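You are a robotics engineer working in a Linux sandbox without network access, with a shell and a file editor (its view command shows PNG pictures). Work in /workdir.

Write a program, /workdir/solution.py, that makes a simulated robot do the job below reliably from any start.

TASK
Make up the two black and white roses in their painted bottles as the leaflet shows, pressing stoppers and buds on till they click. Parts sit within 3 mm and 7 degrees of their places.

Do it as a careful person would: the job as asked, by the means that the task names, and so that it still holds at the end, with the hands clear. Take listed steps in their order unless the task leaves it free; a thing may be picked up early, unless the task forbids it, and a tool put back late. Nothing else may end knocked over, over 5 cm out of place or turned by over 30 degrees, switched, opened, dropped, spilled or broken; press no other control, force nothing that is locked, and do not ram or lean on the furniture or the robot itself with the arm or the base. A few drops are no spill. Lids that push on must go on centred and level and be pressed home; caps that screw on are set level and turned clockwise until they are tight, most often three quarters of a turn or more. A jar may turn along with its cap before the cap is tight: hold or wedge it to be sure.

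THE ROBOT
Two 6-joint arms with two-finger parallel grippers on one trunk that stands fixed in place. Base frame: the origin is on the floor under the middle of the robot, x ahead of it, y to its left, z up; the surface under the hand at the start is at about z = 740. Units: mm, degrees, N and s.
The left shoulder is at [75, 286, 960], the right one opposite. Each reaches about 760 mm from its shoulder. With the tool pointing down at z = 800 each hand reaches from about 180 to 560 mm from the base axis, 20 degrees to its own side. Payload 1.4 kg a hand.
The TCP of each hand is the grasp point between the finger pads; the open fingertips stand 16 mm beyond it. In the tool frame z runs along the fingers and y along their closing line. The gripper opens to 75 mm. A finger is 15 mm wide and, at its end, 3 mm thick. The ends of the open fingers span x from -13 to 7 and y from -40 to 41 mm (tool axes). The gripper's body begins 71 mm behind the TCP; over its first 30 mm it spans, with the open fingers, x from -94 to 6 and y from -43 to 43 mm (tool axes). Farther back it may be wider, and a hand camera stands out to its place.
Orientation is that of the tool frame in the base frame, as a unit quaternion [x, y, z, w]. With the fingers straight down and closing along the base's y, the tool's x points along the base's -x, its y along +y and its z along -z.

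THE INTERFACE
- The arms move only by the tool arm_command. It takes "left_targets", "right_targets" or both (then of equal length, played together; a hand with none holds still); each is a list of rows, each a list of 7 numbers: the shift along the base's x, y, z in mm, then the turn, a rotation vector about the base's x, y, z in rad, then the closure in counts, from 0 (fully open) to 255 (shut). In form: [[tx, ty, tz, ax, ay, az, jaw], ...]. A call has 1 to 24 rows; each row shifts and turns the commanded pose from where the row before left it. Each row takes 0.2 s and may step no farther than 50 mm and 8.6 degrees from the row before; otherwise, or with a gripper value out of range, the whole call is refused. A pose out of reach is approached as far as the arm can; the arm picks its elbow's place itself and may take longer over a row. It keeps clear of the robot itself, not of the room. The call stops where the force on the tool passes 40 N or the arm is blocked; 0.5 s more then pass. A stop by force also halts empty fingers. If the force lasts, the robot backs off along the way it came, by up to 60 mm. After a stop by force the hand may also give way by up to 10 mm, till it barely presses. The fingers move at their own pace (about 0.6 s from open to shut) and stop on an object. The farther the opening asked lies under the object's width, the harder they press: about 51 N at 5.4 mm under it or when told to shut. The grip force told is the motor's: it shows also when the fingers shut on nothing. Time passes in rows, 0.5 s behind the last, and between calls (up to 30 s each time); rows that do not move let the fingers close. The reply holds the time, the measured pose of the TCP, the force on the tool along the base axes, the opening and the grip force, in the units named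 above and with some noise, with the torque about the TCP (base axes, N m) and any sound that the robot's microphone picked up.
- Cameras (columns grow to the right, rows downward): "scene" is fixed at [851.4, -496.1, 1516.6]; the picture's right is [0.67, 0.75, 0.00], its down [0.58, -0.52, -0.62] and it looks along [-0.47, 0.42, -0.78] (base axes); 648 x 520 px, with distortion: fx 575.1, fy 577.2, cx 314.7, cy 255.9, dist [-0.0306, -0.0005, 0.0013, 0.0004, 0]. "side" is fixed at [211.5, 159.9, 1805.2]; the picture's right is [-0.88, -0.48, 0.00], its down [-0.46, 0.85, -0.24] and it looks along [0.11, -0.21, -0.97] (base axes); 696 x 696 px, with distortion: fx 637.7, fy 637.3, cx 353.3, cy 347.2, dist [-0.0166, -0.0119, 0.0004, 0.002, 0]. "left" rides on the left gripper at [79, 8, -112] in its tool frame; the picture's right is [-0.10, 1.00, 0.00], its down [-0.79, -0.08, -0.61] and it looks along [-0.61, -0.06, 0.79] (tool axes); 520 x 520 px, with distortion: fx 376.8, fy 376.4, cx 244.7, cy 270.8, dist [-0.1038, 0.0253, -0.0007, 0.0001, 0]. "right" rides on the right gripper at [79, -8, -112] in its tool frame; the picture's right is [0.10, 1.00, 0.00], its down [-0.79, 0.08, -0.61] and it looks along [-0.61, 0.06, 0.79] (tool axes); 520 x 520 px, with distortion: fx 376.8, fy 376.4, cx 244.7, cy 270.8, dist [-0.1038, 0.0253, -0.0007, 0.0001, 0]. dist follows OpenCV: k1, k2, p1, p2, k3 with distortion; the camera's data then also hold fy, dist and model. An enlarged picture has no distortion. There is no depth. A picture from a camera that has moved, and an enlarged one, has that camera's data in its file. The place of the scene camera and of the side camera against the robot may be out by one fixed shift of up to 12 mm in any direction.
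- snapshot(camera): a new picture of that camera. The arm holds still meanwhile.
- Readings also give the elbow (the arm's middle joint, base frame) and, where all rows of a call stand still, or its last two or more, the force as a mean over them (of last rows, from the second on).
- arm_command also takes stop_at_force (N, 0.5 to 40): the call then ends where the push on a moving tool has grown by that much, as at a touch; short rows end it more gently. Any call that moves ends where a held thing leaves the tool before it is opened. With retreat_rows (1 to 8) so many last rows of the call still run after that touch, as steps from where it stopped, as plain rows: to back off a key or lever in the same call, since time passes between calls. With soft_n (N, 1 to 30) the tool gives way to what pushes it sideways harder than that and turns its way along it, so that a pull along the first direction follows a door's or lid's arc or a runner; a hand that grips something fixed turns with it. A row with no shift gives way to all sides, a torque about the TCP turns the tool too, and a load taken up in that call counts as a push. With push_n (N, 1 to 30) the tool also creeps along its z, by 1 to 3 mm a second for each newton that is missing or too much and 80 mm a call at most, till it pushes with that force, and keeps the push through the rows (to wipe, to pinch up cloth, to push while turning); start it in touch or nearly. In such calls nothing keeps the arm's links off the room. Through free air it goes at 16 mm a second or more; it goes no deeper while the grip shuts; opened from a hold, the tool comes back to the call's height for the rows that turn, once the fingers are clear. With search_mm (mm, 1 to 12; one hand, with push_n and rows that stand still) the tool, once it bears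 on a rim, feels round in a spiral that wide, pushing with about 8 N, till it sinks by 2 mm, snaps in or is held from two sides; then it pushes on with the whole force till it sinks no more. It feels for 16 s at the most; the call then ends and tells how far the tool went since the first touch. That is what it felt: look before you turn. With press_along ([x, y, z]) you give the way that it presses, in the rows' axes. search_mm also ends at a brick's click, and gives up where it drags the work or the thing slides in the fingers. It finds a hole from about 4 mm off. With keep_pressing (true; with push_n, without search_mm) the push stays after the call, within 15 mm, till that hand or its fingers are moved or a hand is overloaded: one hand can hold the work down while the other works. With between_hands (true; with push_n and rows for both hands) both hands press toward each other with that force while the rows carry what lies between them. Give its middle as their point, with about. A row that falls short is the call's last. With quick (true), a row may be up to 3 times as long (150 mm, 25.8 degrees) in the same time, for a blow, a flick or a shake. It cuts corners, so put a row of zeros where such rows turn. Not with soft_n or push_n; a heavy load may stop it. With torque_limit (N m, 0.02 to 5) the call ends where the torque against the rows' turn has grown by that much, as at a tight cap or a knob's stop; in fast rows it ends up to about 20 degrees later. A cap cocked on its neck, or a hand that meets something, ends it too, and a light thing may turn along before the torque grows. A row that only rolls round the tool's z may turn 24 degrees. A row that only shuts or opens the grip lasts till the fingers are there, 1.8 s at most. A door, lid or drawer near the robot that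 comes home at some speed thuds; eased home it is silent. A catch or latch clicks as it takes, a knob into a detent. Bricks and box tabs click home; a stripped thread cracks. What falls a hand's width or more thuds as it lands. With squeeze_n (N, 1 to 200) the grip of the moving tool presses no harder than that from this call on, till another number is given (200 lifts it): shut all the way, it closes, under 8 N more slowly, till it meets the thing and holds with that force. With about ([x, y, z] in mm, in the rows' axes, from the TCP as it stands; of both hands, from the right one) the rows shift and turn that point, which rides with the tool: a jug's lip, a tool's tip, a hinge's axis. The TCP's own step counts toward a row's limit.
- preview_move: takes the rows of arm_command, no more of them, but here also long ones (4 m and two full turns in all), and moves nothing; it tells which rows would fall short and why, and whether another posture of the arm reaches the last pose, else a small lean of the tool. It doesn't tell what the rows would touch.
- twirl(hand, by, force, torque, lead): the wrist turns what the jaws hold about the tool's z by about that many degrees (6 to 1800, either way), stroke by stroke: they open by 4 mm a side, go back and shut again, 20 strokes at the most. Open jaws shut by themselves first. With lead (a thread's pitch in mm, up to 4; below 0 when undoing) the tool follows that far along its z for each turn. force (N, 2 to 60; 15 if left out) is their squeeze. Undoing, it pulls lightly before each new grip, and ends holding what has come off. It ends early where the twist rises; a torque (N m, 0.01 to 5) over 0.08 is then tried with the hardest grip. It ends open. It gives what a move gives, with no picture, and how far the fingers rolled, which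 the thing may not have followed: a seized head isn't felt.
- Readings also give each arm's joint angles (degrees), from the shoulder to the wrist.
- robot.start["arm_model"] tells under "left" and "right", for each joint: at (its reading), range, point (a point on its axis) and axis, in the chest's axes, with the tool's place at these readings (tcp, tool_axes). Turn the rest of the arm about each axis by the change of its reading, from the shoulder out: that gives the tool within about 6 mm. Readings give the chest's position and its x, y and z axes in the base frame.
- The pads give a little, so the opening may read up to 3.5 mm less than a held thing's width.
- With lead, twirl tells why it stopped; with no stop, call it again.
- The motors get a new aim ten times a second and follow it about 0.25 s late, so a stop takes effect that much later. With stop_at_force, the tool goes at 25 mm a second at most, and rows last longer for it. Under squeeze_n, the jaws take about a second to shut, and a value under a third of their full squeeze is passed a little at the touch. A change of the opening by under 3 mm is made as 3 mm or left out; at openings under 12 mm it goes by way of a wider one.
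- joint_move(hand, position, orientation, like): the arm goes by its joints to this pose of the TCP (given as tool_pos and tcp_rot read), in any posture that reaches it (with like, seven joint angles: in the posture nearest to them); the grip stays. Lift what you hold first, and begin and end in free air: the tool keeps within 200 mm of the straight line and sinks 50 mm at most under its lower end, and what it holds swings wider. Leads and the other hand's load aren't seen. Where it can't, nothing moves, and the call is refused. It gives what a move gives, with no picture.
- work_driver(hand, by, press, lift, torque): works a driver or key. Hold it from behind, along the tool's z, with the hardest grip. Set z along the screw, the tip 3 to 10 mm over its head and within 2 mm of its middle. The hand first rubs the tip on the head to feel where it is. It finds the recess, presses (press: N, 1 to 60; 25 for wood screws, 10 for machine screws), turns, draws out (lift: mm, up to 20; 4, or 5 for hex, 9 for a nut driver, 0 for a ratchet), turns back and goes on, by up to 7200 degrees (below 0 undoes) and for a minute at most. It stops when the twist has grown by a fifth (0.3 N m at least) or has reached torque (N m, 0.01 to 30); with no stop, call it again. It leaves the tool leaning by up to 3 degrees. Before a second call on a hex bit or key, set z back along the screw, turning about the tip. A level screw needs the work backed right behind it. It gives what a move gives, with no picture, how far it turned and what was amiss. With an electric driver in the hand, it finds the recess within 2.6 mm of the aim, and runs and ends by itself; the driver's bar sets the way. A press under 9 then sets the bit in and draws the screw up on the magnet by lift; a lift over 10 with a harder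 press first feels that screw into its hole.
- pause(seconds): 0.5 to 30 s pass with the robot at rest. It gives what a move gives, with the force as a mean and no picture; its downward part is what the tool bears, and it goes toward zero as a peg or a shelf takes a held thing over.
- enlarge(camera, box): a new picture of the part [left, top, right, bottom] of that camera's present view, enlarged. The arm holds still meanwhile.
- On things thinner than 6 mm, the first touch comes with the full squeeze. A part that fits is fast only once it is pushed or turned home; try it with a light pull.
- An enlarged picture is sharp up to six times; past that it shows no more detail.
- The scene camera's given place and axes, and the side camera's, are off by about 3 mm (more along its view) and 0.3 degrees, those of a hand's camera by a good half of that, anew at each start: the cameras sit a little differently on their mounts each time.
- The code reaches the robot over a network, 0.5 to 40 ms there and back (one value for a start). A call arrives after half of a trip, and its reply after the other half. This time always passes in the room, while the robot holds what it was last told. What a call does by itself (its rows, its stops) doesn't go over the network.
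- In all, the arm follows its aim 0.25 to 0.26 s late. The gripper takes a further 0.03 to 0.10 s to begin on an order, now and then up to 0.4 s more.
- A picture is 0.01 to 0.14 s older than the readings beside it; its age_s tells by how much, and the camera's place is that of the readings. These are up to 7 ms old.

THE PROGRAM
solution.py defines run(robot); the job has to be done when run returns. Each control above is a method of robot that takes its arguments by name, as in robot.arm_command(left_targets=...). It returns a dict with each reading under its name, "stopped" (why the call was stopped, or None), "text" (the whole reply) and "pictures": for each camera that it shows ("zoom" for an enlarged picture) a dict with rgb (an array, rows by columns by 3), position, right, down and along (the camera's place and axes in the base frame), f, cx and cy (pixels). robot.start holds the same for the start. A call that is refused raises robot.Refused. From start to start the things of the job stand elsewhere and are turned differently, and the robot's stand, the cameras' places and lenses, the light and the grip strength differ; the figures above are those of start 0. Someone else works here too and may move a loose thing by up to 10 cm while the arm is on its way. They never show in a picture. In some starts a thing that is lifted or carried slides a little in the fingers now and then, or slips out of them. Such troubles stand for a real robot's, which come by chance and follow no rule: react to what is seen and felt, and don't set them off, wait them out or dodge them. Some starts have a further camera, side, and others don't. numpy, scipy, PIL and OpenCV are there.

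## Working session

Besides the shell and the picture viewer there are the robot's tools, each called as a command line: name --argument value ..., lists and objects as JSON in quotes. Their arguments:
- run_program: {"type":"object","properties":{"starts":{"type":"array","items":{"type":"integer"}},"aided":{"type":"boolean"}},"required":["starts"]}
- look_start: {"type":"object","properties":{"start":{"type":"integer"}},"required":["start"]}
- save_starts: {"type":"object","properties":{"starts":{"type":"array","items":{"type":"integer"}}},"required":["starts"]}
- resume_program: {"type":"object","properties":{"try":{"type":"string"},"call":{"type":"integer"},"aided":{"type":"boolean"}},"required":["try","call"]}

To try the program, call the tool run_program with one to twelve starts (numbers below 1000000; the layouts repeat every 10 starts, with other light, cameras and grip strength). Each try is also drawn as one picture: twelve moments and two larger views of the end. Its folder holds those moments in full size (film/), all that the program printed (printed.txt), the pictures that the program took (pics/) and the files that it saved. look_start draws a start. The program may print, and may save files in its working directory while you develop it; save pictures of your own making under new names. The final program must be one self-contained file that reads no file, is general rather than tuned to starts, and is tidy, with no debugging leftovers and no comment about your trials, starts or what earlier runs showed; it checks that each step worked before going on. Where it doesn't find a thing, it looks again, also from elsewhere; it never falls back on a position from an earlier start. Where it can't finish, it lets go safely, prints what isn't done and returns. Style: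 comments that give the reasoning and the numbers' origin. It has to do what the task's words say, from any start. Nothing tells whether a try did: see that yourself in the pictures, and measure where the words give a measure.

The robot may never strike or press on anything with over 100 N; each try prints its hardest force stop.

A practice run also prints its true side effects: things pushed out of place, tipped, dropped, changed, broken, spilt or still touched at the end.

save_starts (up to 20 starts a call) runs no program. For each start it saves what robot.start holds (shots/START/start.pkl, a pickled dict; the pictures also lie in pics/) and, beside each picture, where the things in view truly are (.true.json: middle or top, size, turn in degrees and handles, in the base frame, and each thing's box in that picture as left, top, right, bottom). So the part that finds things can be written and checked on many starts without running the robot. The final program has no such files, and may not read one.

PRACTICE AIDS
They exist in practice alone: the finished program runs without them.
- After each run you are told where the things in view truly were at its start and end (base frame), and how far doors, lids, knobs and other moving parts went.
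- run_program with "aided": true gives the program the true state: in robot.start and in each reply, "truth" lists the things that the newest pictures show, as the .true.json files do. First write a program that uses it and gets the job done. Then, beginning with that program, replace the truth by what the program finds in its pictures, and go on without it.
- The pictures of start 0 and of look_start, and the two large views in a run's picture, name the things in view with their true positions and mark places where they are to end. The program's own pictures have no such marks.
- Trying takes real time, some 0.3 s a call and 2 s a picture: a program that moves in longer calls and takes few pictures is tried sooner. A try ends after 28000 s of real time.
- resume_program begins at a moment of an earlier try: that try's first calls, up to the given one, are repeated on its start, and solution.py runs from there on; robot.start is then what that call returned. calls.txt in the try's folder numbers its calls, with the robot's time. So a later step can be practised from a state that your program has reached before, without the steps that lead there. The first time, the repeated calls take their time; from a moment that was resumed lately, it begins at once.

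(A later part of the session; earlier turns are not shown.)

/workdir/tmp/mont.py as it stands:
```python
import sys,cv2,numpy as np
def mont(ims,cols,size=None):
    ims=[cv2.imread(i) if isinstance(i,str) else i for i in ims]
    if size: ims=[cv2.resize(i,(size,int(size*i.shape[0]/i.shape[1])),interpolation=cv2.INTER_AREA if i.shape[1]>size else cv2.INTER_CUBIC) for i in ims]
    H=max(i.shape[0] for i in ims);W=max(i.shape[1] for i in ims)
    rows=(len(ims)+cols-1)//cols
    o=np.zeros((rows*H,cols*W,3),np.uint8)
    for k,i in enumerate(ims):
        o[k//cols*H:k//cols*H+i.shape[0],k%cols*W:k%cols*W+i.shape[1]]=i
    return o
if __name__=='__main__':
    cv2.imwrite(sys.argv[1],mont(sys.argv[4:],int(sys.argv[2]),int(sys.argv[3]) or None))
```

View /workdir/tmp/a.png

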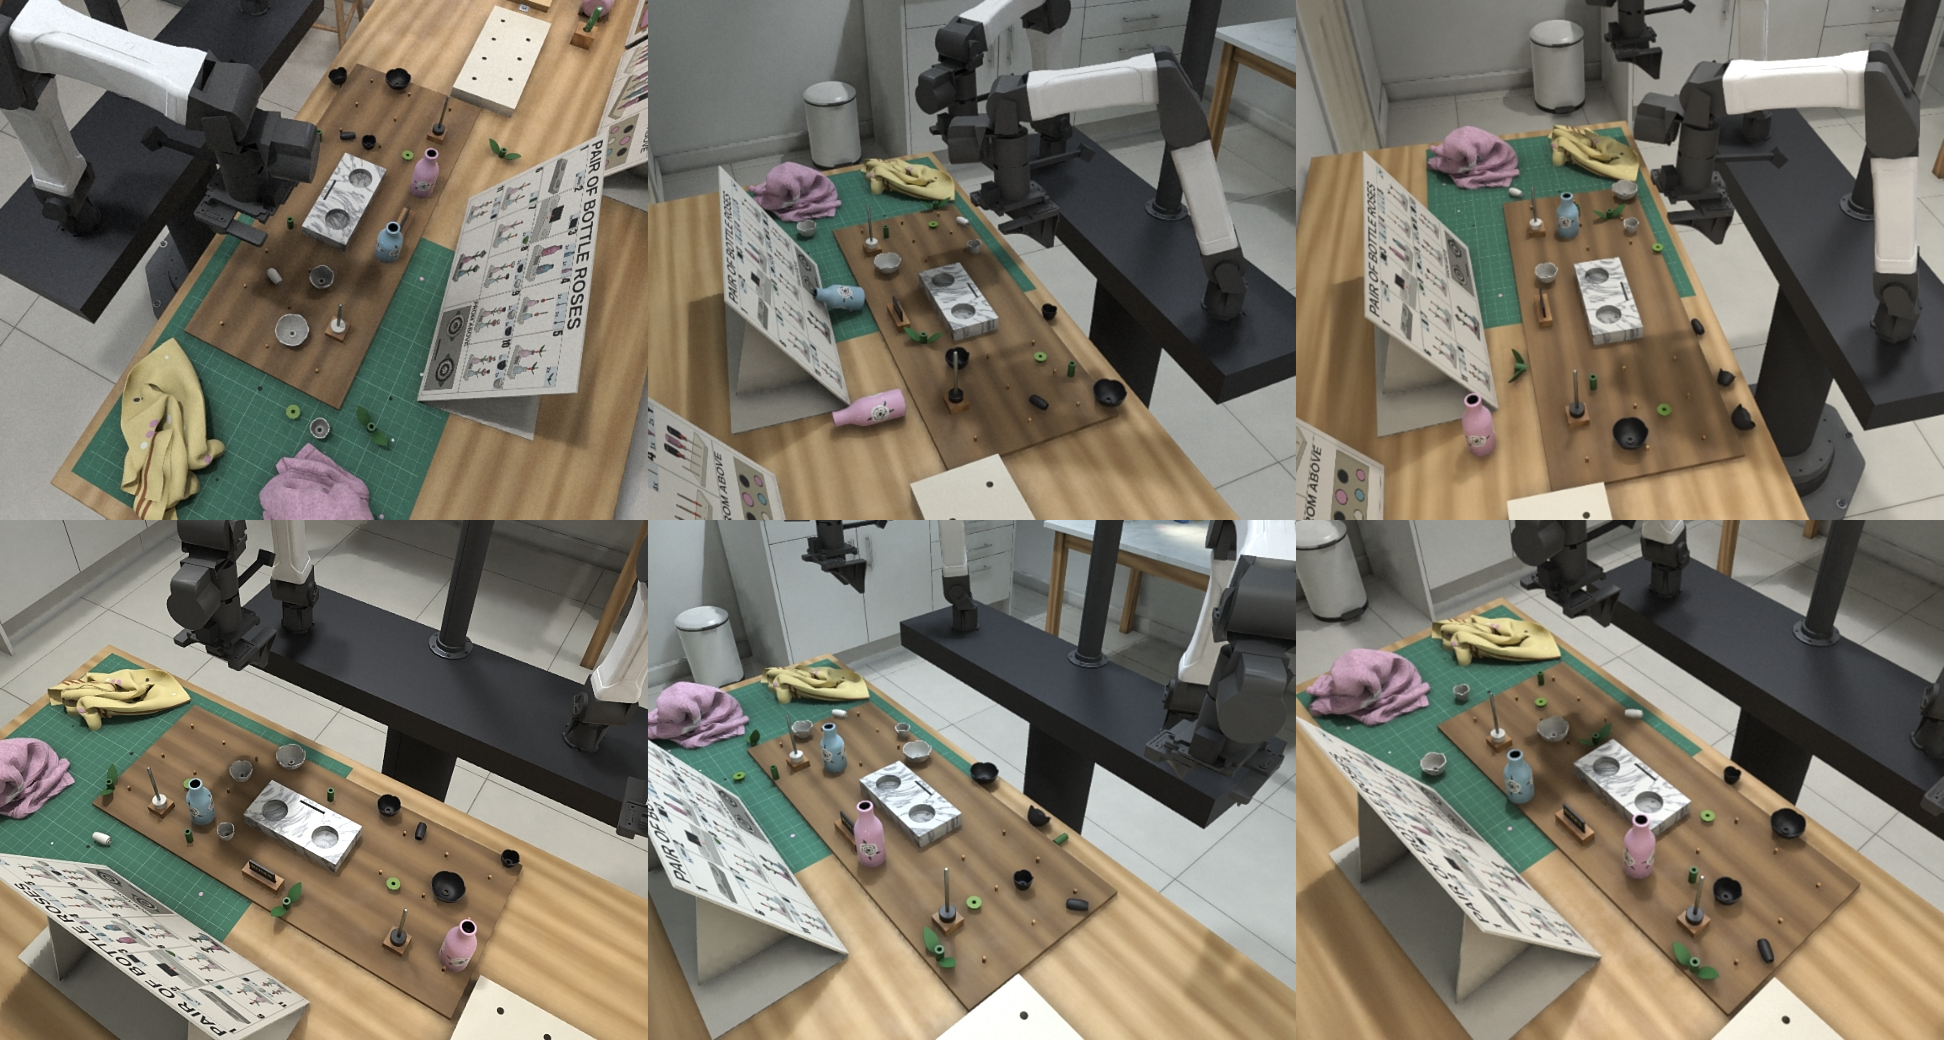

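View /workdir/tmp/b.png

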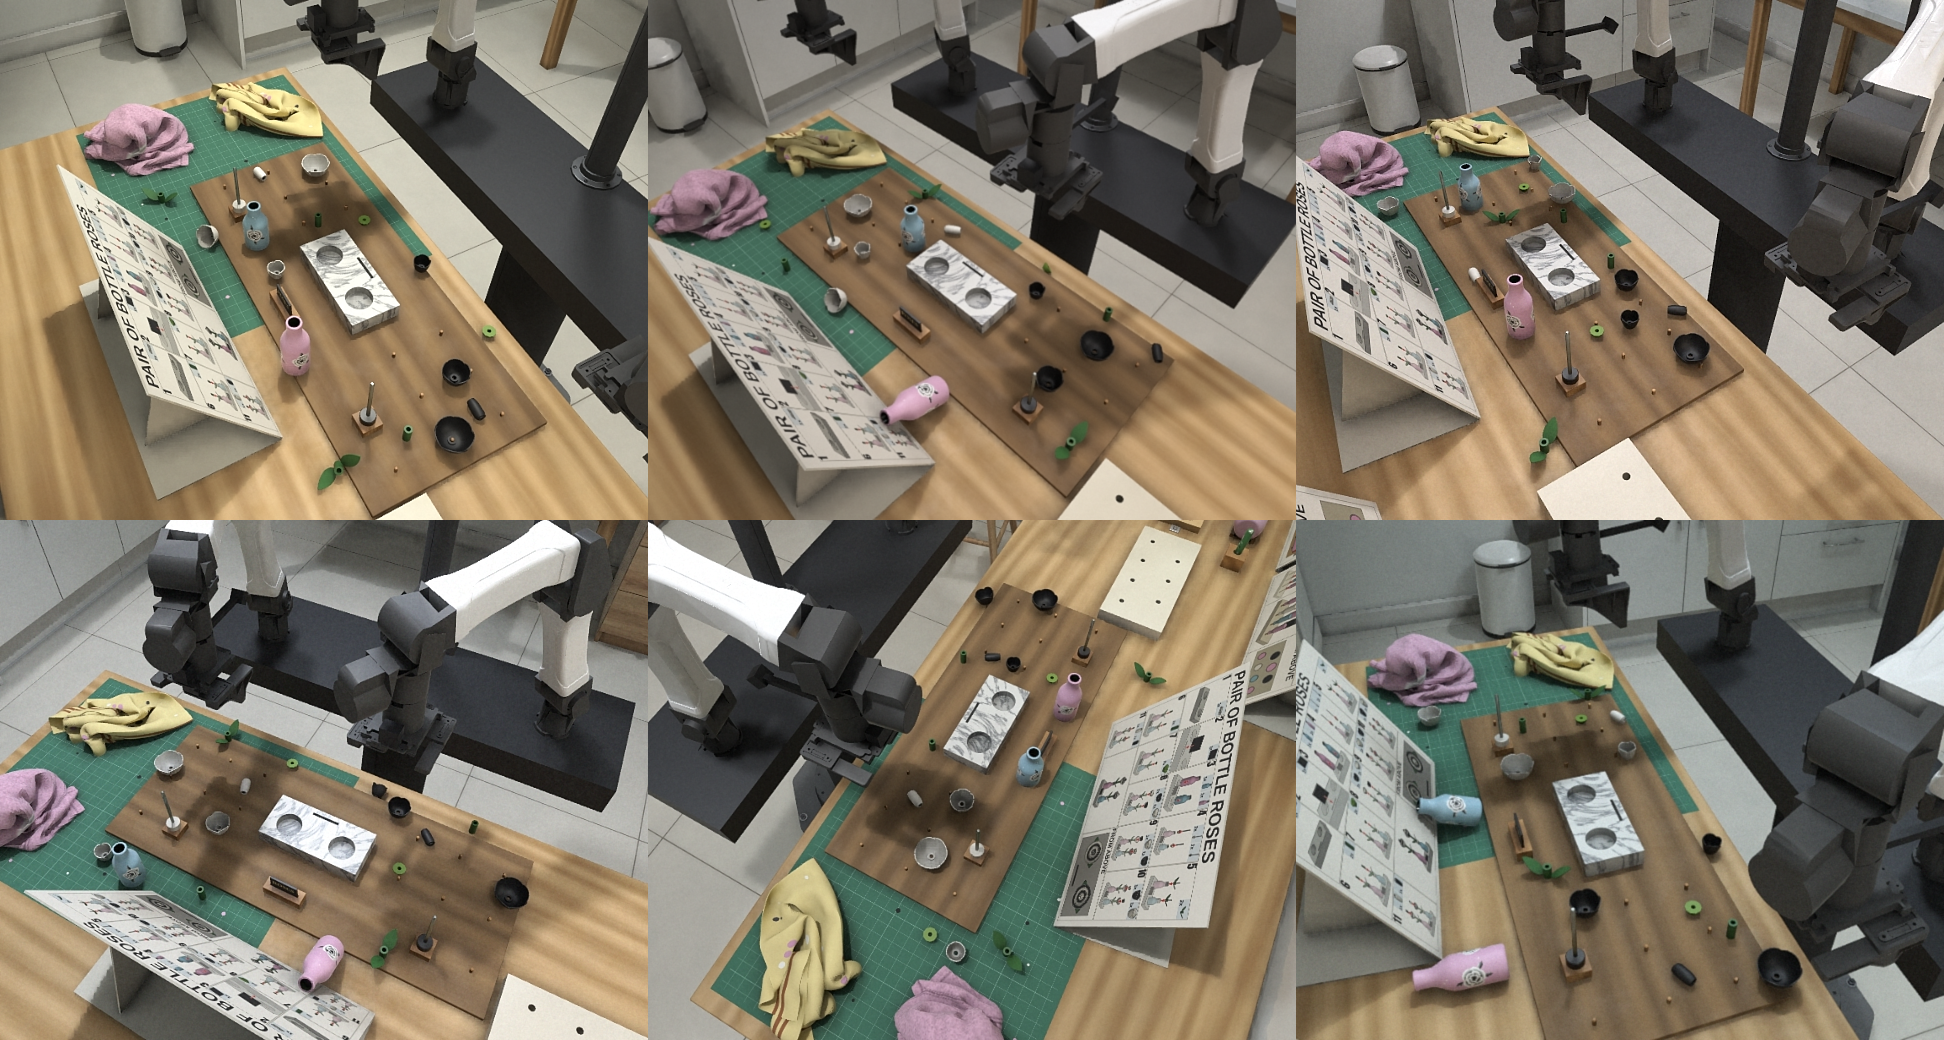

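```bash
cd /workdir; python3 - <<'E'
import pickle,json,glob
for i in range(20):
    d={}
    for f in glob.glob(f'shots/{i}/pics/*.true.json'):
        j=json.load(open(f))
        for k in j:
            if k not in('time_s','things'): print('EXTRA',k,j[k])
        for t in j['things']:
            d[(t['name'],tuple(t['centre']))]=t
    print('== start',i,len(d))
    if i<11:
      for k in sorted(d):
        t=d[k]; print('  ',t['name'],t['centre'],t['size'],t['yaw'],t['tilt'],t['foot_top_z'],{a:b for a,b in t.items() if a not in('name','centre','size','yaw','tilt','foot_top_z','box')} or '')
E
```

```text
== start 0 16
   bud bottle [633.0, -259.0, 787.0] [45.0, 45.0, 95.0] 148.0 0 [740.0, 835.0] 
   bud bottle [638.0, 108.0, 792.0] [45.0, 45.0, 115.0] 115.0 51 [731.0, 852.0] 
   calyx [293.0, -129.0, 754.0] [23.0, 23.0, 10.0] 60.0 0 [749.0, 759.0] 
   calyx [414.0, 149.0, 754.0] [23.0, 23.0, 10.0] 61.0 0 [749.0, 759.0] 
   large petal cup [379.0, 333.0, 762.0] [55.0, 55.0, 27.0] 114.0 0 [749.0, 776.0] 
   large petal cup [412.0, -339.0, 762.0] [55.0, 55.0, 27.0] 69.0 2 [748.0, 777.0] 
   leaf sprig [292.0, -281.0, 763.0] [75.0, 20.0, 29.0] -4.0 0 [749.0, 778.0] 
   leaf sprig [563.0, 183.0, 763.0] [75.0, 20.0, 29.0] -6.0 0 [749.0, 778.0] 
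   medium petal cup [303.0, 102.0, 762.0] [42.0, 42.0, 27.0] 9.0 0 [749.0, 776.0] 
   medium petal cup [486.0, -175.0, 762.0] [42.0, 42.0, 27.0] -146.0 0 [749.0, 776.0] 
   name plate [545.0, -5.0, 772.0] [50.0, 4.0, 40.0] -90.0 0 [752.0, 792.0] 
   small petal cup [272.0, 49.0, 752.0] [29.0, 29.0, 25.0] -76.0 58 [729.0, 775.0] 
   small petal cup [625.0, -328.0, 752.0] [29.0, 29.0, 25.0] -91.0 0 [740.0, 765.0] 
   stem sleeve [269.0, 237.0, 754.0] [12.0, 12.0, 28.0] 75.0 0 [740.0, 768.0] 
   stem sleeve [609.0, -130.0, 754.0] [12.0, 12.0, 28.0] -140.0 0 [740.0, 768.0] 
   stopper stem [525.0, 235.0, 809.0] [25.0, 25.0, 115.0] -90.0 0 [752.0, 867.0] 
== start 1 16
   bud bottle [541.0, -67.0, 796.0] [45.0, 45.0, 95.0] 180.0 0 [749.0, 844.0] 
   bud bottle [545.0, 95.0, 806.0] [45.0, 45.0, 115.0] -104.0 0 [749.0, 864.0] 
   calyx [491.0, 155.0, 754.0] [23.0, 23.0, 10.0] 70.0 0 [749.0, 759.0] 
   calyx [520.0, -401.0, 745.0] [23.0, 23.0, 10.0] -115.0 0 [740.0, 750.0] 
   large petal cup [395.0, 330.0, 762.0] [55.0, 55.0, 27.0] 93.0 0 [749.0, 776.0] 
   large petal cup [458.0, -286.0, 762.0] [55.0, 55.0, 27.0] -72.0 0 [749.0, 776.0] 
   leaf sprig [643.0, -368.0, 754.0] [75.0, 20.0, 29.0] -28.0 0 [740.0, 769.0] 
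   leaf sprig [663.0, 256.0, 754.0] [75.0, 20.0, 29.0] -12.0 0 [740.0, 769.0] 
   medium petal cup [272.0, 288.0, 755.0] [42.0, 42.0, 27.0] 156.0 21 [732.0, 777.0] 
   medium petal cup [459.0, -175.0, 762.0] [42.0, 42.0, 27.0] 100.0 0 [749.0, 776.0] 
   name plate [545.0, -5.0, 772.0] [50.0, 4.0, 40.0] -90.0 0 [752.0, 792.0] 
   small petal cup [409.0, 143.0, 761.0] [29.0, 29.0, 25.0] 65.0 0 [749.0, 774.0] 
   small petal cup [571.0, -407.0, 752.0] [29.0, 29.0, 25.0] -86.0 0 [740.0, 765.0] 
   stem sleeve [309.0, 114.0, 763.0] [12.0, 12.0, 28.0] -137.0 0 [749.0, 777.0] 
   stem sleeve [354.0, -97.0, 763.0] [12.0, 12.0, 28.0] -175.0 0 [749.0, 777.0] 
   stopper stem [525.0, 235.0, 809.0] [25.0, 25.0, 115.0] -90.0 0 [752.0, 867.0] 
== start 2 16
   bud bottle [639.0, -85.0, 778.0] [45.0, 45.0, 95.0] 108.0 65 [730.0, 827.0] 
   bud bottle [664.0, 203.0, 763.0] [45.0, 45.0, 115.0] -93.0 90 [731.0, 794.0] 
   calyx [347.0, 195.0, 754.0] [23.0, 23.0, 10.0] -78.0 0 [749.0, 759.0] 
   calyx [368.0, -285.0, 754.0] [23.0, 23.0, 10.0] -17.0 0 [749.0, 759.0] 
   large petal cup [289.0, 326.0, 762.0] [55.0, 55.0, 27.0] -92.0 0 [749.0, 776.0] 
   large petal cup [514.0, -167.0, 762.0] [55.0, 55.0, 27.0] 78.0 0 [749.0, 776.0] 
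   leaf sprig [334.0, -358.0, 763.0] [75.0, 20.0, 29.0] -8.0 0 [749.0, 778.0] 
   leaf sprig [521.0, 70.0, 763.0] [75.0, 20.0, 29.0] 146.0 0 [749.0, 778.0] 
   medium petal cup [488.0, 152.0, 762.0] [42.0, 42.0, 27.0] 84.0 0 [749.0, 776.0] 
   medium petal cup [638.0, -381.0, 753.0] [42.0, 42.0, 27.0] 30.0 0 [740.0, 767.0] 
   name plate [545.0, -5.0, 772.0] [50.0, 4.0, 40.0] -90.0 0 [752.0, 792.0] 
   small petal cup [273.0, 91.0, 753.0] [29.0, 29.0, 25.0] -99.0 6 [739.0, 767.0] 
   small petal cup [321.0, -157.0, 761.0] [29.0, 29.0, 25.0] 120.0 0 [749.0, 774.0] 
   stem sleeve [315.0, 248.0, 763.0] [12.0, 12.0, 28.0] -96.0 0 [749.0, 777.0] 
   stem sleeve [479.0, -289.0, 763.0] [12.0, 12.0, 28.0] 70.0 0 [749.0, 777.0] 
   stopper stem [525.0, 235.0, 809.0] [25.0, 25.0, 115.0] -90.0 0 [752.0, 867.0] 
== start 3 16
   bud bottle [509.0, -181.0, 796.0] [45.0, 45.0, 95.0] 30.0 0 [749.0, 844.0] 
   bud bottle [729.0, 295.0, 797.0] [45.0, 45.0, 115.0] 47.0 0 [740.0, 855.0] 
   calyx [341.0, -83.0, 754.0] [23.0, 23.0, 10.0] 100.0 0 [749.0, 759.0] 
   calyx [437.0, 305.0, 754.0] [23.0, 23.0, 10.0] 98.0 0 [749.0, 759.0] 
   large petal cup [364.0, -278.0, 762.0] [55.0, 55.0, 27.0] 42.0 0 [749.0, 776.0] 
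   large petal cup [503.0, 345.0, 762.0] [55.0, 55.0, 27.0] 10.0 0 [749.0, 776.0] 
   leaf sprig [414.0, -210.0, 763.0] [75.0, 20.0, 29.0] 7.0 0 [749.0, 778.0] 
   leaf sprig [656.0, 160.0, 750.0] [75.0, 20.0, 29.0] -101.0 73 [736.0, 764.0] 
   medium petal cup [323.0, 348.0, 756.0] [42.0, 42.0, 27.0] -73.0 54 [726.0, 785.0] 
   medium petal cup [575.0, -45.0, 762.0] [42.0, 42.0, 27.0] 166.0 0 [749.0, 776.0] 
   name plate [595.0, 45.0, 772.0] [50.0, 4.0, 40.0] -90.0 0 [752.0, 792.0] 
   small petal cup [319.0, 262.0, 752.0] [29.0, 29.0, 25.0] -35.0 56 [729.0, 775.0] 
   small petal cup [379.0, -156.0, 761.0] [29.0, 29.0, 25.0] 148.0 0 [749.0, 774.0] 
   stem sleeve [481.0, -232.0, 763.0] [12.0, 12.0, 28.0] -77.0 0 [749.0, 777.0] 
   stem sleeve [538.0, 230.0, 763.0] [12.0, 12.0, 28.0] -112.0 0 [749.0, 777.0] 
   stopper stem [575.0, 285.0, 809.0] [25.0, 25.0, 115.0] -90.0 0 [752.0, 867.0] 
== start 4 16
   bud bottle [497.0, -222.0, 796.0] [45.0, 45.0, 95.0] -150.0 0 [749.0, 844.0] 
   bud bottle [500.0, 270.0, 806.0] [45.0, 45.0, 115.0] 3.0 0 [749.0, 864.0] 
   calyx [440.0, 134.0, 754.0] [23.0, 23.0, 10.0] -172.0 0 [749.0, 759.0] 
   calyx [458.0, -284.0, 754.0] [23.0, 23.0, 10.0] 117.0 0 [749.0, 759.0] 
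   large petal cup [311.0, -154.0, 762.0] [55.0, 55.0, 27.0] -21.0 0 [749.0, 776.0] 
   large petal cup [405.0, 214.0, 762.0] [55.0, 55.0, 27.0] 87.0 0 [749.0, 776.0] 
   leaf sprig [540.0, -407.0, 763.0] [75.0, 20.0, 29.0] -151.0 0 [749.0, 778.0] 
   leaf sprig [564.0, 5.0, 763.0] [75.0, 20.0, 29.0] -6.0 0 [749.0, 778.0] 
   medium petal cup [312.0, 57.0, 762.0] [42.0, 42.0, 27.0] -65.0 0 [749.0, 776.0] 
   medium petal cup [389.0, -214.0, 762.0] [42.0, 42.0, 27.0] -114.0 0 [749.0, 776.0] 
   name plate [545.0, -55.0, 772.0] [50.0, 4.0, 40.0] -90.0 0 [752.0, 792.0] 
   small petal cup [298.0, 281.0, 761.0] [29.0, 29.0, 25.0] 58.0 0 [749.0, 774.0] 
   small petal cup [510.0, -158.0, 761.0] [29.0, 29.0, 25.0] -19.0 0 [749.0, 774.0] 
   stem sleeve [343.0, -46.0, 763.0] [12.0, 12.0, 28.0] 129.0 0 [749.0, 777.0] 
   stem sleeve [550.0, -209.0, 763.0] [12.0, 12.0, 28.0] -80.0 0 [749.0, 777.0] 
   stopper stem [525.0, 185.0, 809.0] [25.0, 25.0, 115.0] -90.0 0 [752.0, 867.0] 
== start 5 16
   bud bottle [519.0, -145.0, 796.0] [45.0, 45.0, 95.0] 111.0 0 [749.0, 844.0] 
   bud bottle [592.0, 108.0, 806.0] [45.0, 45.0, 115.0] -98.0 0 [749.0, 864.0] 
   calyx [526.0, 286.0, 754.0] [23.0, 23.0, 10.0] -56.0 0 [749.0, 759.0] 
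   calyx [680.0, -239.0, 745.0] [23.0, 23.0, 10.0] 127.0 0 [740.0, 750.0] 
   large petal cup [315.0, 67.0, 754.0] [55.0, 55.0, 27.0] 122.0 3 [739.0, 769.0] 
   large petal cup [380.0, -61.0, 762.0] [55.0, 55.0, 27.0] -146.0 0 [749.0, 776.0] 
   leaf sprig [612.0, -334.0, 755.0] [75.0, 20.0, 29.0] -86.0 40 [719.0, 791.0] 
   leaf sprig [618.0, 322.0, 763.0] [75.0, 20.0, 29.0] -95.0 0 [749.0, 778.0] 
   medium petal cup [322.0, 215.0, 755.0] [42.0, 42.0, 27.0] -82.0 43 [728.0, 781.0] 
   medium petal cup [520.0, -281.0, 762.0] [42.0, 42.0, 27.0] 56.0 0 [749.0, 776.0] 
   name plate [595.0, 45.0, 772.0] [50.0, 4.0, 40.0] -90.0 0 [752.0, 792.0] 
   small petal cup [357.0, -146.0, 761.0] [29.0, 29.0, 25.0] -34.0 0 [749.0, 774.0] 
   small petal cup [445.0, 306.0, 761.0] [29.0, 29.0, 25.0] 20.0 0 [749.0, 774.0] 
   stem sleeve [321.0, 272.0, 746.0] [12.0, 12.0, 28.0] -90.0 90 [738.0, 754.0] 
   stem sleeve [627.0, -186.0, 763.0] [12.0, 12.0, 28.0] 165.0 0 [749.0, 777.0] 
   stopper stem [575.0, 285.0, 809.0] [25.0, 25.0, 115.0] -90.0 0 [752.0, 867.0] 
== start 6 16
   bud bottle [518.0, 114.0, 806.0] [45.0, 45.0, 115.0] 82.0 0 [749.0, 864.0] 
   bud bottle [566.0, -122.0, 796.0] [45.0, 45.0, 95.0] 117.0 0 [749.0, 844.0] 
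   calyx [370.0, 119.0, 754.0] [23.0, 23.0, 10.0] 60.0 0 [749.0, 759.0] 
   calyx [404.0, -281.0, 754.0] [23.0, 23.0, 10.0] 30.0 0 [749.0, 759.0] 
   large petal cup [295.0, 219.0, 762.0] [55.0, 55.0, 27.0] 73.0 0 [749.0, 776.0] 
   large petal cup [440.0, -195.0, 762.0] [55.0, 55.0, 27.0] 143.0 0 [749.0, 776.0] 
   leaf sprig [392.0, -133.0, 763.0] [75.0, 20.0, 29.0] -2.0 0 [749.0, 778.0] 
   leaf sprig [573.0, 282.0, 763.0] [75.0, 20.0, 29.0] -83.0 0 [749.0, 778.0] 
   medium petal cup [460.0, 238.0, 762.0] [42.0, 42.0, 27.0] -129.0 0 [749.0, 776.0] 
   medium petal cup [643.0, -270.0, 753.0] [42.0, 42.0, 27.0] -178.0 0 [740.0, 767.0] 
   name plate [545.0, -5.0, 772.0] [50.0, 4.0, 40.0] -90.0 0 [752.0, 792.0] 
   small petal cup [273.0, 85.0, 753.0] [29.0, 29.0, 25.0] 143.0 12 [737.0, 770.0] 
   small petal cup [501.0, -407.0, 752.0] [29.0, 29.0, 25.0] 24.0 0 [740.0, 765.0] 
   stem sleeve [364.0, -334.0, 763.0] [12.0, 12.0, 28.0] 148.0 0 [749.0, 777.0] 
   stem sleeve [473.0, 184.0, 763.0] [12.0, 12.0, 28.0] -25.0 0 [749.0, 777.0] 
   stopper stem [525.0, 235.0, 809.0] [25.0, 25.0, 115.0] -90.0 0 [752.0, 867.0] 
== start 7 16
   bud bottle [525.0, -215.0, 796.0] [45.0, 45.0, 95.0] -90.0 0 [749.0, 844.0] 
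   bud bottle [574.0, 47.0, 806.0] [45.0, 45.0, 115.0] 179.0 0 [749.0, 864.0] 
   calyx [265.0, 135.0, 745.0] [23.0, 23.0, 10.0] -1.0 0 [740.0, 750.0] 
   calyx [327.0, -168.0, 754.0] [23.0, 23.0, 10.0] 36.0 0 [749.0, 759.0] 
   large petal cup [344.0, -335.0, 762.0] [55.0, 55.0, 27.0] 136.0 0 [749.0, 776.0] 
   large petal cup [430.0, 265.0, 762.0] [55.0, 55.0, 27.0] -90.0 0 [749.0, 776.0] 
   leaf sprig [596.0, 228.0, 755.0] [75.0, 20.0, 29.0] -177.0 44 [723.0, 787.0] 
   leaf sprig [645.0, -407.0, 754.0] [75.0, 20.0, 29.0] -39.0 0 [740.0, 769.0] 
   medium petal cup [369.0, 183.0, 762.0] [42.0, 42.0, 27.0] 17.0 0 [749.0, 776.0] 
   medium petal cup [598.0, -265.0, 756.0] [42.0, 42.0, 27.0] -115.0 59 [726.0, 786.0] 
   name plate [545.0, -55.0, 772.0] [50.0, 4.0, 40.0] -90.0 0 [752.0, 792.0] 
   small petal cup [294.0, -25.0, 761.0] [29.0, 29.0, 25.0] -55.0 0 [749.0, 774.0] 
   small petal cup [526.0, -128.0, 761.0] [29.0, 29.0, 25.0] 125.0 0 [749.0, 774.0] 
   stem sleeve [406.0, -203.0, 763.0] [12.0, 12.0, 28.0] -9.0 0 [749.0, 777.0] 
   stem sleeve [485.0, 230.0, 763.0] [12.0, 12.0, 28.0] 119.0 0 [749.0, 777.0] 
   stopper stem [525.0, 185.0, 809.0] [25.0, 25.0, 115.0] -90.0 0 [752.0, 867.0] 
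== start 8 16
   bud bottle [408.0, -97.0, 796.0] [45.0, 45.0, 95.0] -137.0 0 [749.0, 844.0] 
   bud bottle [646.0, 162.0, 784.0] [45.0, 45.0, 115.0] 122.0 63 [730.0, 837.0] 
   calyx [276.0, 129.0, 748.0] [23.0, 23.0, 10.0] 107.0 60 [732.0, 763.0] 
   calyx [581.0, -360.0, 745.0] [23.0, 23.0, 10.0] -173.0 0 [740.0, 750.0] 
   large petal cup [367.0, 300.0, 762.0] [55.0, 55.0, 27.0] -116.0 0 [749.0, 776.0] 
   large petal cup [426.0, -245.0, 762.0] [55.0, 55.0, 27.0] -127.0 0 [749.0, 776.0] 
   leaf sprig [299.0, -180.0, 763.0] [75.0, 20.0, 29.0] 152.0 0 [749.0, 778.0] 
   leaf sprig [525.0, 365.0, 763.0] [75.0, 20.0, 29.0] 0.0 0 [749.0, 778.0] 
   medium petal cup [468.0, 281.0, 762.0] [42.0, 42.0, 27.0] 160.0 0 [749.0, 776.0] 
   medium petal cup [597.0, -93.0, 755.0] [42.0, 42.0, 27.0] 144.0 52 [726.0, 785.0] 
   name plate [545.0, 45.0, 772.0] [50.0, 4.0, 40.0] -90.0 0 [752.0, 792.0] 
   small petal cup [343.0, 156.0, 761.0] [29.0, 29.0, 25.0] 116.0 0 [749.0, 774.0] 
   small petal cup [496.0, -145.0, 761.0] [29.0, 29.0, 25.0] -115.0 0 [749.0, 774.0] 
   stem sleeve [296.0, 276.0, 763.0] [12.0, 12.0, 28.0] -51.0 0 [749.0, 777.0] 
   stem sleeve [616.0, -232.0, 754.0] [12.0, 12.0, 28.0] 163.0 0 [740.0, 768.0] 
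   stopper stem [525.0, 285.0, 809.0] [25.0, 25.0, 115.0] -90.0 0 [752.0, 867.0] 
== start 9 16
   bud bottle [517.0, -319.0, 796.0] [45.0, 45.0, 95.0] 110.0 0 [749.0, 844.0] 
   bud bottle [587.0, 47.0, 806.0] [45.0, 45.0, 115.0] -117.0 0 [749.0, 864.0] 
   calyx [402.0, -309.0, 754.0] [23.0, 23.0, 10.0] 127.0 0 [749.0, 759.0] 
   calyx [489.0, 122.0, 754.0] [23.0, 23.0, 10.0] -89.0 0 [749.0, 759.0] 
   large petal cup [352.0, -231.0, 762.0] [55.0, 55.0, 27.0] 95.0 0 [749.0, 776.0] 
   large petal cup [392.0, 242.0, 762.0] [55.0, 55.0, 27.0] 65.0 0 [749.0, 776.0] 
   leaf sprig [488.0, -235.0, 763.0] [75.0, 20.0, 29.0] 152.0 0 [749.0, 778.0] 
   leaf sprig [657.0, 254.0, 754.0] [75.0, 20.0, 29.0] -143.0 0 [740.0, 769.0] 
   medium petal cup [388.0, 58.0, 762.0] [42.0, 42.0, 27.0] -103.0 0 [749.0, 776.0] 
   medium petal cup [667.0, -399.0, 753.0] [42.0, 42.0, 27.0] 29.0 0 [740.0, 767.0] 
   name plate [595.0, -55.0, 772.0] [50.0, 4.0, 40.0] -90.0 0 [752.0, 792.0] 
   small petal cup [341.0, -374.0, 761.0] [29.0, 29.0, 25.0] 145.0 0 [749.0, 774.0] 
   small petal cup [434.0, 136.0, 761.0] [29.0, 29.0, 25.0] 90.0 0 [749.0, 774.0] 
   stem sleeve [380.0, -3.0, 763.0] [12.0, 12.0, 28.0] 125.0 0 [749.0, 777.0] 
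   stem sleeve [385.0, -168.0, 763.0] [12.0, 12.0, 28.0] 111.0 0 [749.0, 777.0] 
   stopper stem [575.0, 185.0, 809.0] [25.0, 25.0, 115.0] -90.0 0 [752.0, 867.0] 
== start 10 16
   bud bottle [633.0, -259.0, 787.0] [45.0, 45.0, 95.0] 148.0 0 [740.0, 835.0] 
   bud bottle [638.0, 108.0, 792.0] [45.0, 45.0, 115.0] 115.0 51 [731.0, 852.0] 
   calyx [293.0, -129.0, 754.0] [23.0, 23.0, 10.0] 60.0 0 [749.0, 759.0] 
   calyx [414.0, 149.0, 754.0] [23.0, 23.0, 10.0] 61.0 0 [749.0, 759.0] 
   large petal cup [379.0, 333.0, 762.0] [55.0, 55.0, 27.0] 114.0 0 [749.0, 776.0] 
   large petal cup [412.0, -339.0, 762.0] [55.0, 55.0, 27.0] 69.0 2 [748.0, 777.0] 
   leaf sprig [292.0, -281.0, 763.0] [75.0, 20.0, 29.0] -4.0 0 [749.0, 778.0] 
   leaf sprig [563.0, 183.0, 763.0] [75.0, 20.0, 29.0] -6.0 0 [749.0, 778.0] 
   medium petal cup [303.0, 102.0, 762.0] [42.0, 42.0, 27.0] 9.0 0 [749.0, 776.0] 
   medium petal cup [486.0, -175.0, 762.0] [42.0, 42.0, 27.0] -146.0 0 [749.0, 776.0] 
   name plate [545.0, -5.0, 772.0] [50.0, 4.0, 40.0] -90.0 0 [752.0, 792.0] 
   small petal cup [272.0, 49.0, 752.0] [29.0, 29.0, 25.0] -76.0 58 [729.0, 775.0] 
   small petal cup [625.0, -328.0, 752.0] [29.0, 29.0, 25.0] -91.0 0 [740.0, 765.0] 
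   stem sleeve [269.0, 237.0, 754.0] [12.0, 12.0, 28.0] 75.0 0 [740.0, 768.0] 
   stem sleeve [609.0, -130.0, 754.0] [12.0, 12.0, 28.0] -140.0 0 [740.0, 768.0] 
   stopper stem [525.0, 235.0, 809.0] [25.0, 25.0, 115.0] -90.0 0 [752.0, 867.0] 
== start 11 16
== start 12 16
== start 13 16
== start 14 16
== start 15 16
== start 16 16
== start 17 16
== start 18 16
== start 19 16
```

look_start --start 2

```text
clock: 0.0
left_tool_pos: [319.7, 100.4, 972.9]
left_tcp_rot: [0.002, 1.0, -0.005, 0.003]
left_contact_force: [0.5, 0.4, 0.0]
left_torque: [0.02, 0.03, 0.0]
left_finger_gap: 75.0
left_finger_force: 0.1
left_joint angles: [33.3, 19.7, 0.0, 82.9, 76.8, 89.8, 33.0]
left_elbow: [150.8, 240.0, 1209.0]
right_tool_pos: [291.8, -160.1, 972.3]
right_tcp_rot: [-0.004, 1.0, 0.006, -0.001]
right_contact_force: [-0.6, -0.2, -1.2]
right_torque: [0.0, 0.0, 0.01]
right_finger_gap: 75.0
right_finger_force: 0.1
right_joint angles: [26.6, 7.9, 0.0, 97.8, 74.0, 89.3, 26.2]
right_elbow: [109.9, -274.9, 1221.0]
chest position: [-0.2, 0.1, 959.9]
chest axes: [[1.0, 0.0004, 0.0], [-0.0004, 1.0, 0.0], [0.0, 0.0, 1.0]]
pictures: runs/002_start2/pics/000_scene.png, runs/002_start2/pics/000_right.png, runs/002_start2/pics/000_left.png, runs/002_start2/pics/000_side.png
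```

```bash
cd /workdir; cat > solution.py <<'E'
import numpy as np, pickle
def run(robot):
    print(robot.start.get('truth'))
    r=robot.enlarge(camera='side',box=[0,60,260,410])
    print(r['text'])
    print(r.keys())
    print({k:v for k,v in r['pictures']['zoom'].items() if k!='rgb'}, r['pictures']['zoom']['rgb'].shape)
    for b in ([0,200,130,330],[60,130,190,260],[110,70,240,200],[0,290,130,420],[70,220,200,350],[130,150,260,280]):
        r=robot.enlarge(camera='side',box=b)
    r=robot.snapshot(camera='left')
    print(r['text'])
    r=robot.arm_command(left_targets=[[0,0,10,0,0,0,0]])
    print(r['text'], r.keys(), r['pictures'].keys())
E
```

```text
(no output)
```

run_program --starts '[0]' --aided true

```text
start 0: the program ran to its end; ended at 1 s after 9 calls; force stops 0; side effects: none; picture: runs/003_start0/film.png
truly, at the start (base frame, mm): bud bottle middle [638.0, 108.0, 792.0], turned 115.0 degrees; leaf sprig middle [563.0, 183.0, 763.0], turned -6.0 degrees; stem sleeve middle [609.0, -130.0, 754.0], turned -140.0 degrees; calyx middle [414.0, 149.0, 754.0], turned 61.0 degrees; large petal cup middle [412.0, -339.0, 762.0], turned 69.0 degrees; medium petal cup middle [303.0, 102.0, 762.0], turned 9.0 degrees; small petal cup middle [625.0, -328.0, 752.0], turned -91.0 degrees; bud bottle middle [633.0, -259.0, 787.0], turned 148.0 degrees; leaf sprig middle [292.0, -281.0, 763.0], turned -4.0 degrees; stem sleeve middle [269.0, 237.0, 754.0], turned 75.0 degrees; calyx middle [293.0, -129.0, 754.0], turned 60.0 degrees; large petal cup middle [379.0, 333.0, 762.0], turned 114.0 degrees; medium petal cup middle [486.0, -175.0, 762.0], turned -146.0 degrees; small petal cup middle [272.0, 49.0, 752.0], turned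 -76.0 degrees; name plate middle [545.0, -5.0, 772.0], turned -90.0 degrees; stopper stem middle [525.0, 235.0, 809.0], turned -90.0 degrees
truly, at the end (base frame, mm): bud bottle middle [638.0, 108.0, 792.0], turned 115.0 degrees; leaf sprig middle [563.0, 183.0, 763.0], turned -6.0 degrees; stem sleeve middle [609.0, -130.0, 754.0], turned -140.0 degrees; calyx middle [414.0, 149.0, 754.0], turned 61.0 degrees; large petal cup middle [412.0, -339.0, 762.0], turned 69.0 degrees; medium petal cup middle [303.0, 102.0, 762.0], turned 9.0 degrees; small petal cup middle [625.0, -328.0, 752.0], turned -91.0 degrees; bud bottle middle [633.0, -259.0, 787.0], turned 148.0 degrees; leaf sprig middle [292.0, -281.0, 763.0], turned -4.0 degrees; stem sleeve middle [269.0, 237.0, 754.0], turned 75.0 degrees; calyx middle [293.0, -129.0, 754.0], turned 60.0 degrees; large petal cup middle [379.0, 333.0, 762.0], turned 114.0 degrees; medium petal cup middle [486.0, -175.0, 762.0], turned -146.0 degrees; small petal cup middle [272.0, 49.0, 752.0], turned -76.0 degrees; name plate middle [545.0, -5.0, 772.0], turned -90.0 degrees; stopper stem middle [525.0, 235.0, 809.0], turned -90.0 degrees
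_top_z': [740.0, 768.0]}, {'name': 'calyx', 'centre': [293.0, -129.0, 754.0], 'size': [23.0, 23.0, 10.0], 'yaw': 60.0, 'tilt': 0, 'foot_top_z': [749.0, 759.0]}, {'name': 'large petal cup', 'centre': [379.0, 333.0, 762.0], 'size': [55.0, 55.0, 27.0], 'yaw': 114.0, 'tilt': 0, 'foot_top_z': [749.0, 776.0]}, {'name': 'medium petal cup', 'centre': [486.0, -175.0, 762.0], 'size': [42.0, 42.0, 27.0], 'yaw': -146.0, 'tilt': 0, 'foot_top_z': [749.0, 776.0]}, {'name': 'small petal cup', 'centre': [272.0, 49.0, 752.0], 'size': [29.0, 29.0, 25.0], 'yaw': -76.0, 'tilt': 58, 'foot_top_z': [729.0, 775.0]}, {'name': 'name plate', 'centre': [545.0, -5.0, 772.0], 'size': [50.0, 4.0, 40.0], 'yaw': -90.0, 'tilt': 0, 'foot_top_z': [752.0, 792.0]}, {'name': 'stopper stem', 'centre': [525.0, 235.0, 809.0], 'size': [25.0, 25.0, 115.0], 'yaw': -90.0, 'tilt': 0, 'foot_top_z': [752.0, 867.0]}]
1.96 times; it has an f, cx and cy of its own
dict_keys(['stopped', 'text', '1.96 times; it has an f, cx and cy of its own', 'truth', 'pictures'])
{'position': array([ 211.5,  159.9, 1805.2]), 'right': array([-0.8795, -0.476 ,  0.    ]), 'down': array([-0.4625,  0.8546, -0.236 ]), 'along': array([ 0.1123, -0.2075, -0.9718]), 'f': 1249.8, 'cx': 710.7, 'cy': 571.9, 'age_s': 0.128} (696, 696, 3)
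taken
clock: 0.9
left_tool_pos: [263.2, 66.3, 1000.1]
left_tcp_rot: [0.006, 1.0, -0.007, 0.001]
left_contact_force: [-1.9, 1.6, -2.8]
left_torque: [-0.03, -0.07, -0.02]
left_finger_gap: 75.0
left_finger_force: 0.1
left_joint angles: [43.2, 14.7, 0.0, 83.3, 81.3, 89.5, 42.5]
left_elbow: [123.1, 240.0, 1215.0]
right_tool_pos: [368.5, -213.7, 972.3]
right_tcp_rot: [-0.003, 1.0, 0.004, 0.002]
right_contact_force: [0.3, 0.6, 1.1]
right_torque: [0.02, 0.0, 0.03]
right_finger_gap: 75.0
right_finger_force: 0.0
right_joint angles: [13.6, 19.9, 0.0, 82.9, 77.0, 89.5, 13.2]
right_elbow: [167.1, -273.9, 1208.1]
left joints allow a turn about the tool's z of: [170.0, -70.0]
chest position: [-0.2, 0.1, 959.9]
chest axes: [[1.0, 0.0, 0.0], [0.0, 1.0, 0.0], [0.0, 0.0, 1.0]] dict_keys(['stopped', 'text', 'clock', 'left_tool_pos', 'left_tcp_rot', 'left_contact_force', 'left_torque', 'left_finger_gap', 'left_finger_force', 'left_joint angles', 'left_elbow', 'right_tool_pos', 'right_tcp_rot', 'right_contact_force', 'right_torque', 'right_finger_gap', 'right_finger_force', 'right_joint angles', 'right_elbow', "left joints allow a turn about the tool's z of", 'chest position', 'chest axes', 'truth', 'pictures']) dict_keys([])
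```

```bash
cd /workdir; ls -R runs/003_start0; cat runs/003_start0/calls.txt; python3 tmp/mont.py tmp/a.png 3 0 runs/003_start0/pics/00[2-7]_zoom.png
```

```text
runs/003_start0:
calls.txt
film
film.png
pics
printed.txt
solution.py

runs/003_start0/film:
00_0s.png
01_0s.png
02_0s.png
03_0s.png
04_0s.png
05_0s.png
06_1s.png
07_1s.png
08_1s.png
09_1s.png
10_1s.png
11_1s.png

runs/003_start0/pics:
000_left.json
000_left.png
000_right.json
000_right.png
000_scene.json
000_scene.png
000_side.json
000_side.png
001_zoom.json
001_zoom.png
002_zoom.json
002_zoom.png
003_zoom.json
003_zoom.png
004_zoom.json
004_zoom.png
005_zoom.json
005_zoom.png
006_zoom.json
006_zoom.png
007_zoom.json
007_zoom.png
008_left.json
008_left.png
1 0.1 s enlarge
2 0.1 s enlarge
3 0.1 s enlarge
4 0.1 s enlarge
5 0.2 s enlarge
6 0.2 s enlarge
7 0.2 s enlarge
8 0.2 s snapshot
9 0.9 s arm_command
```

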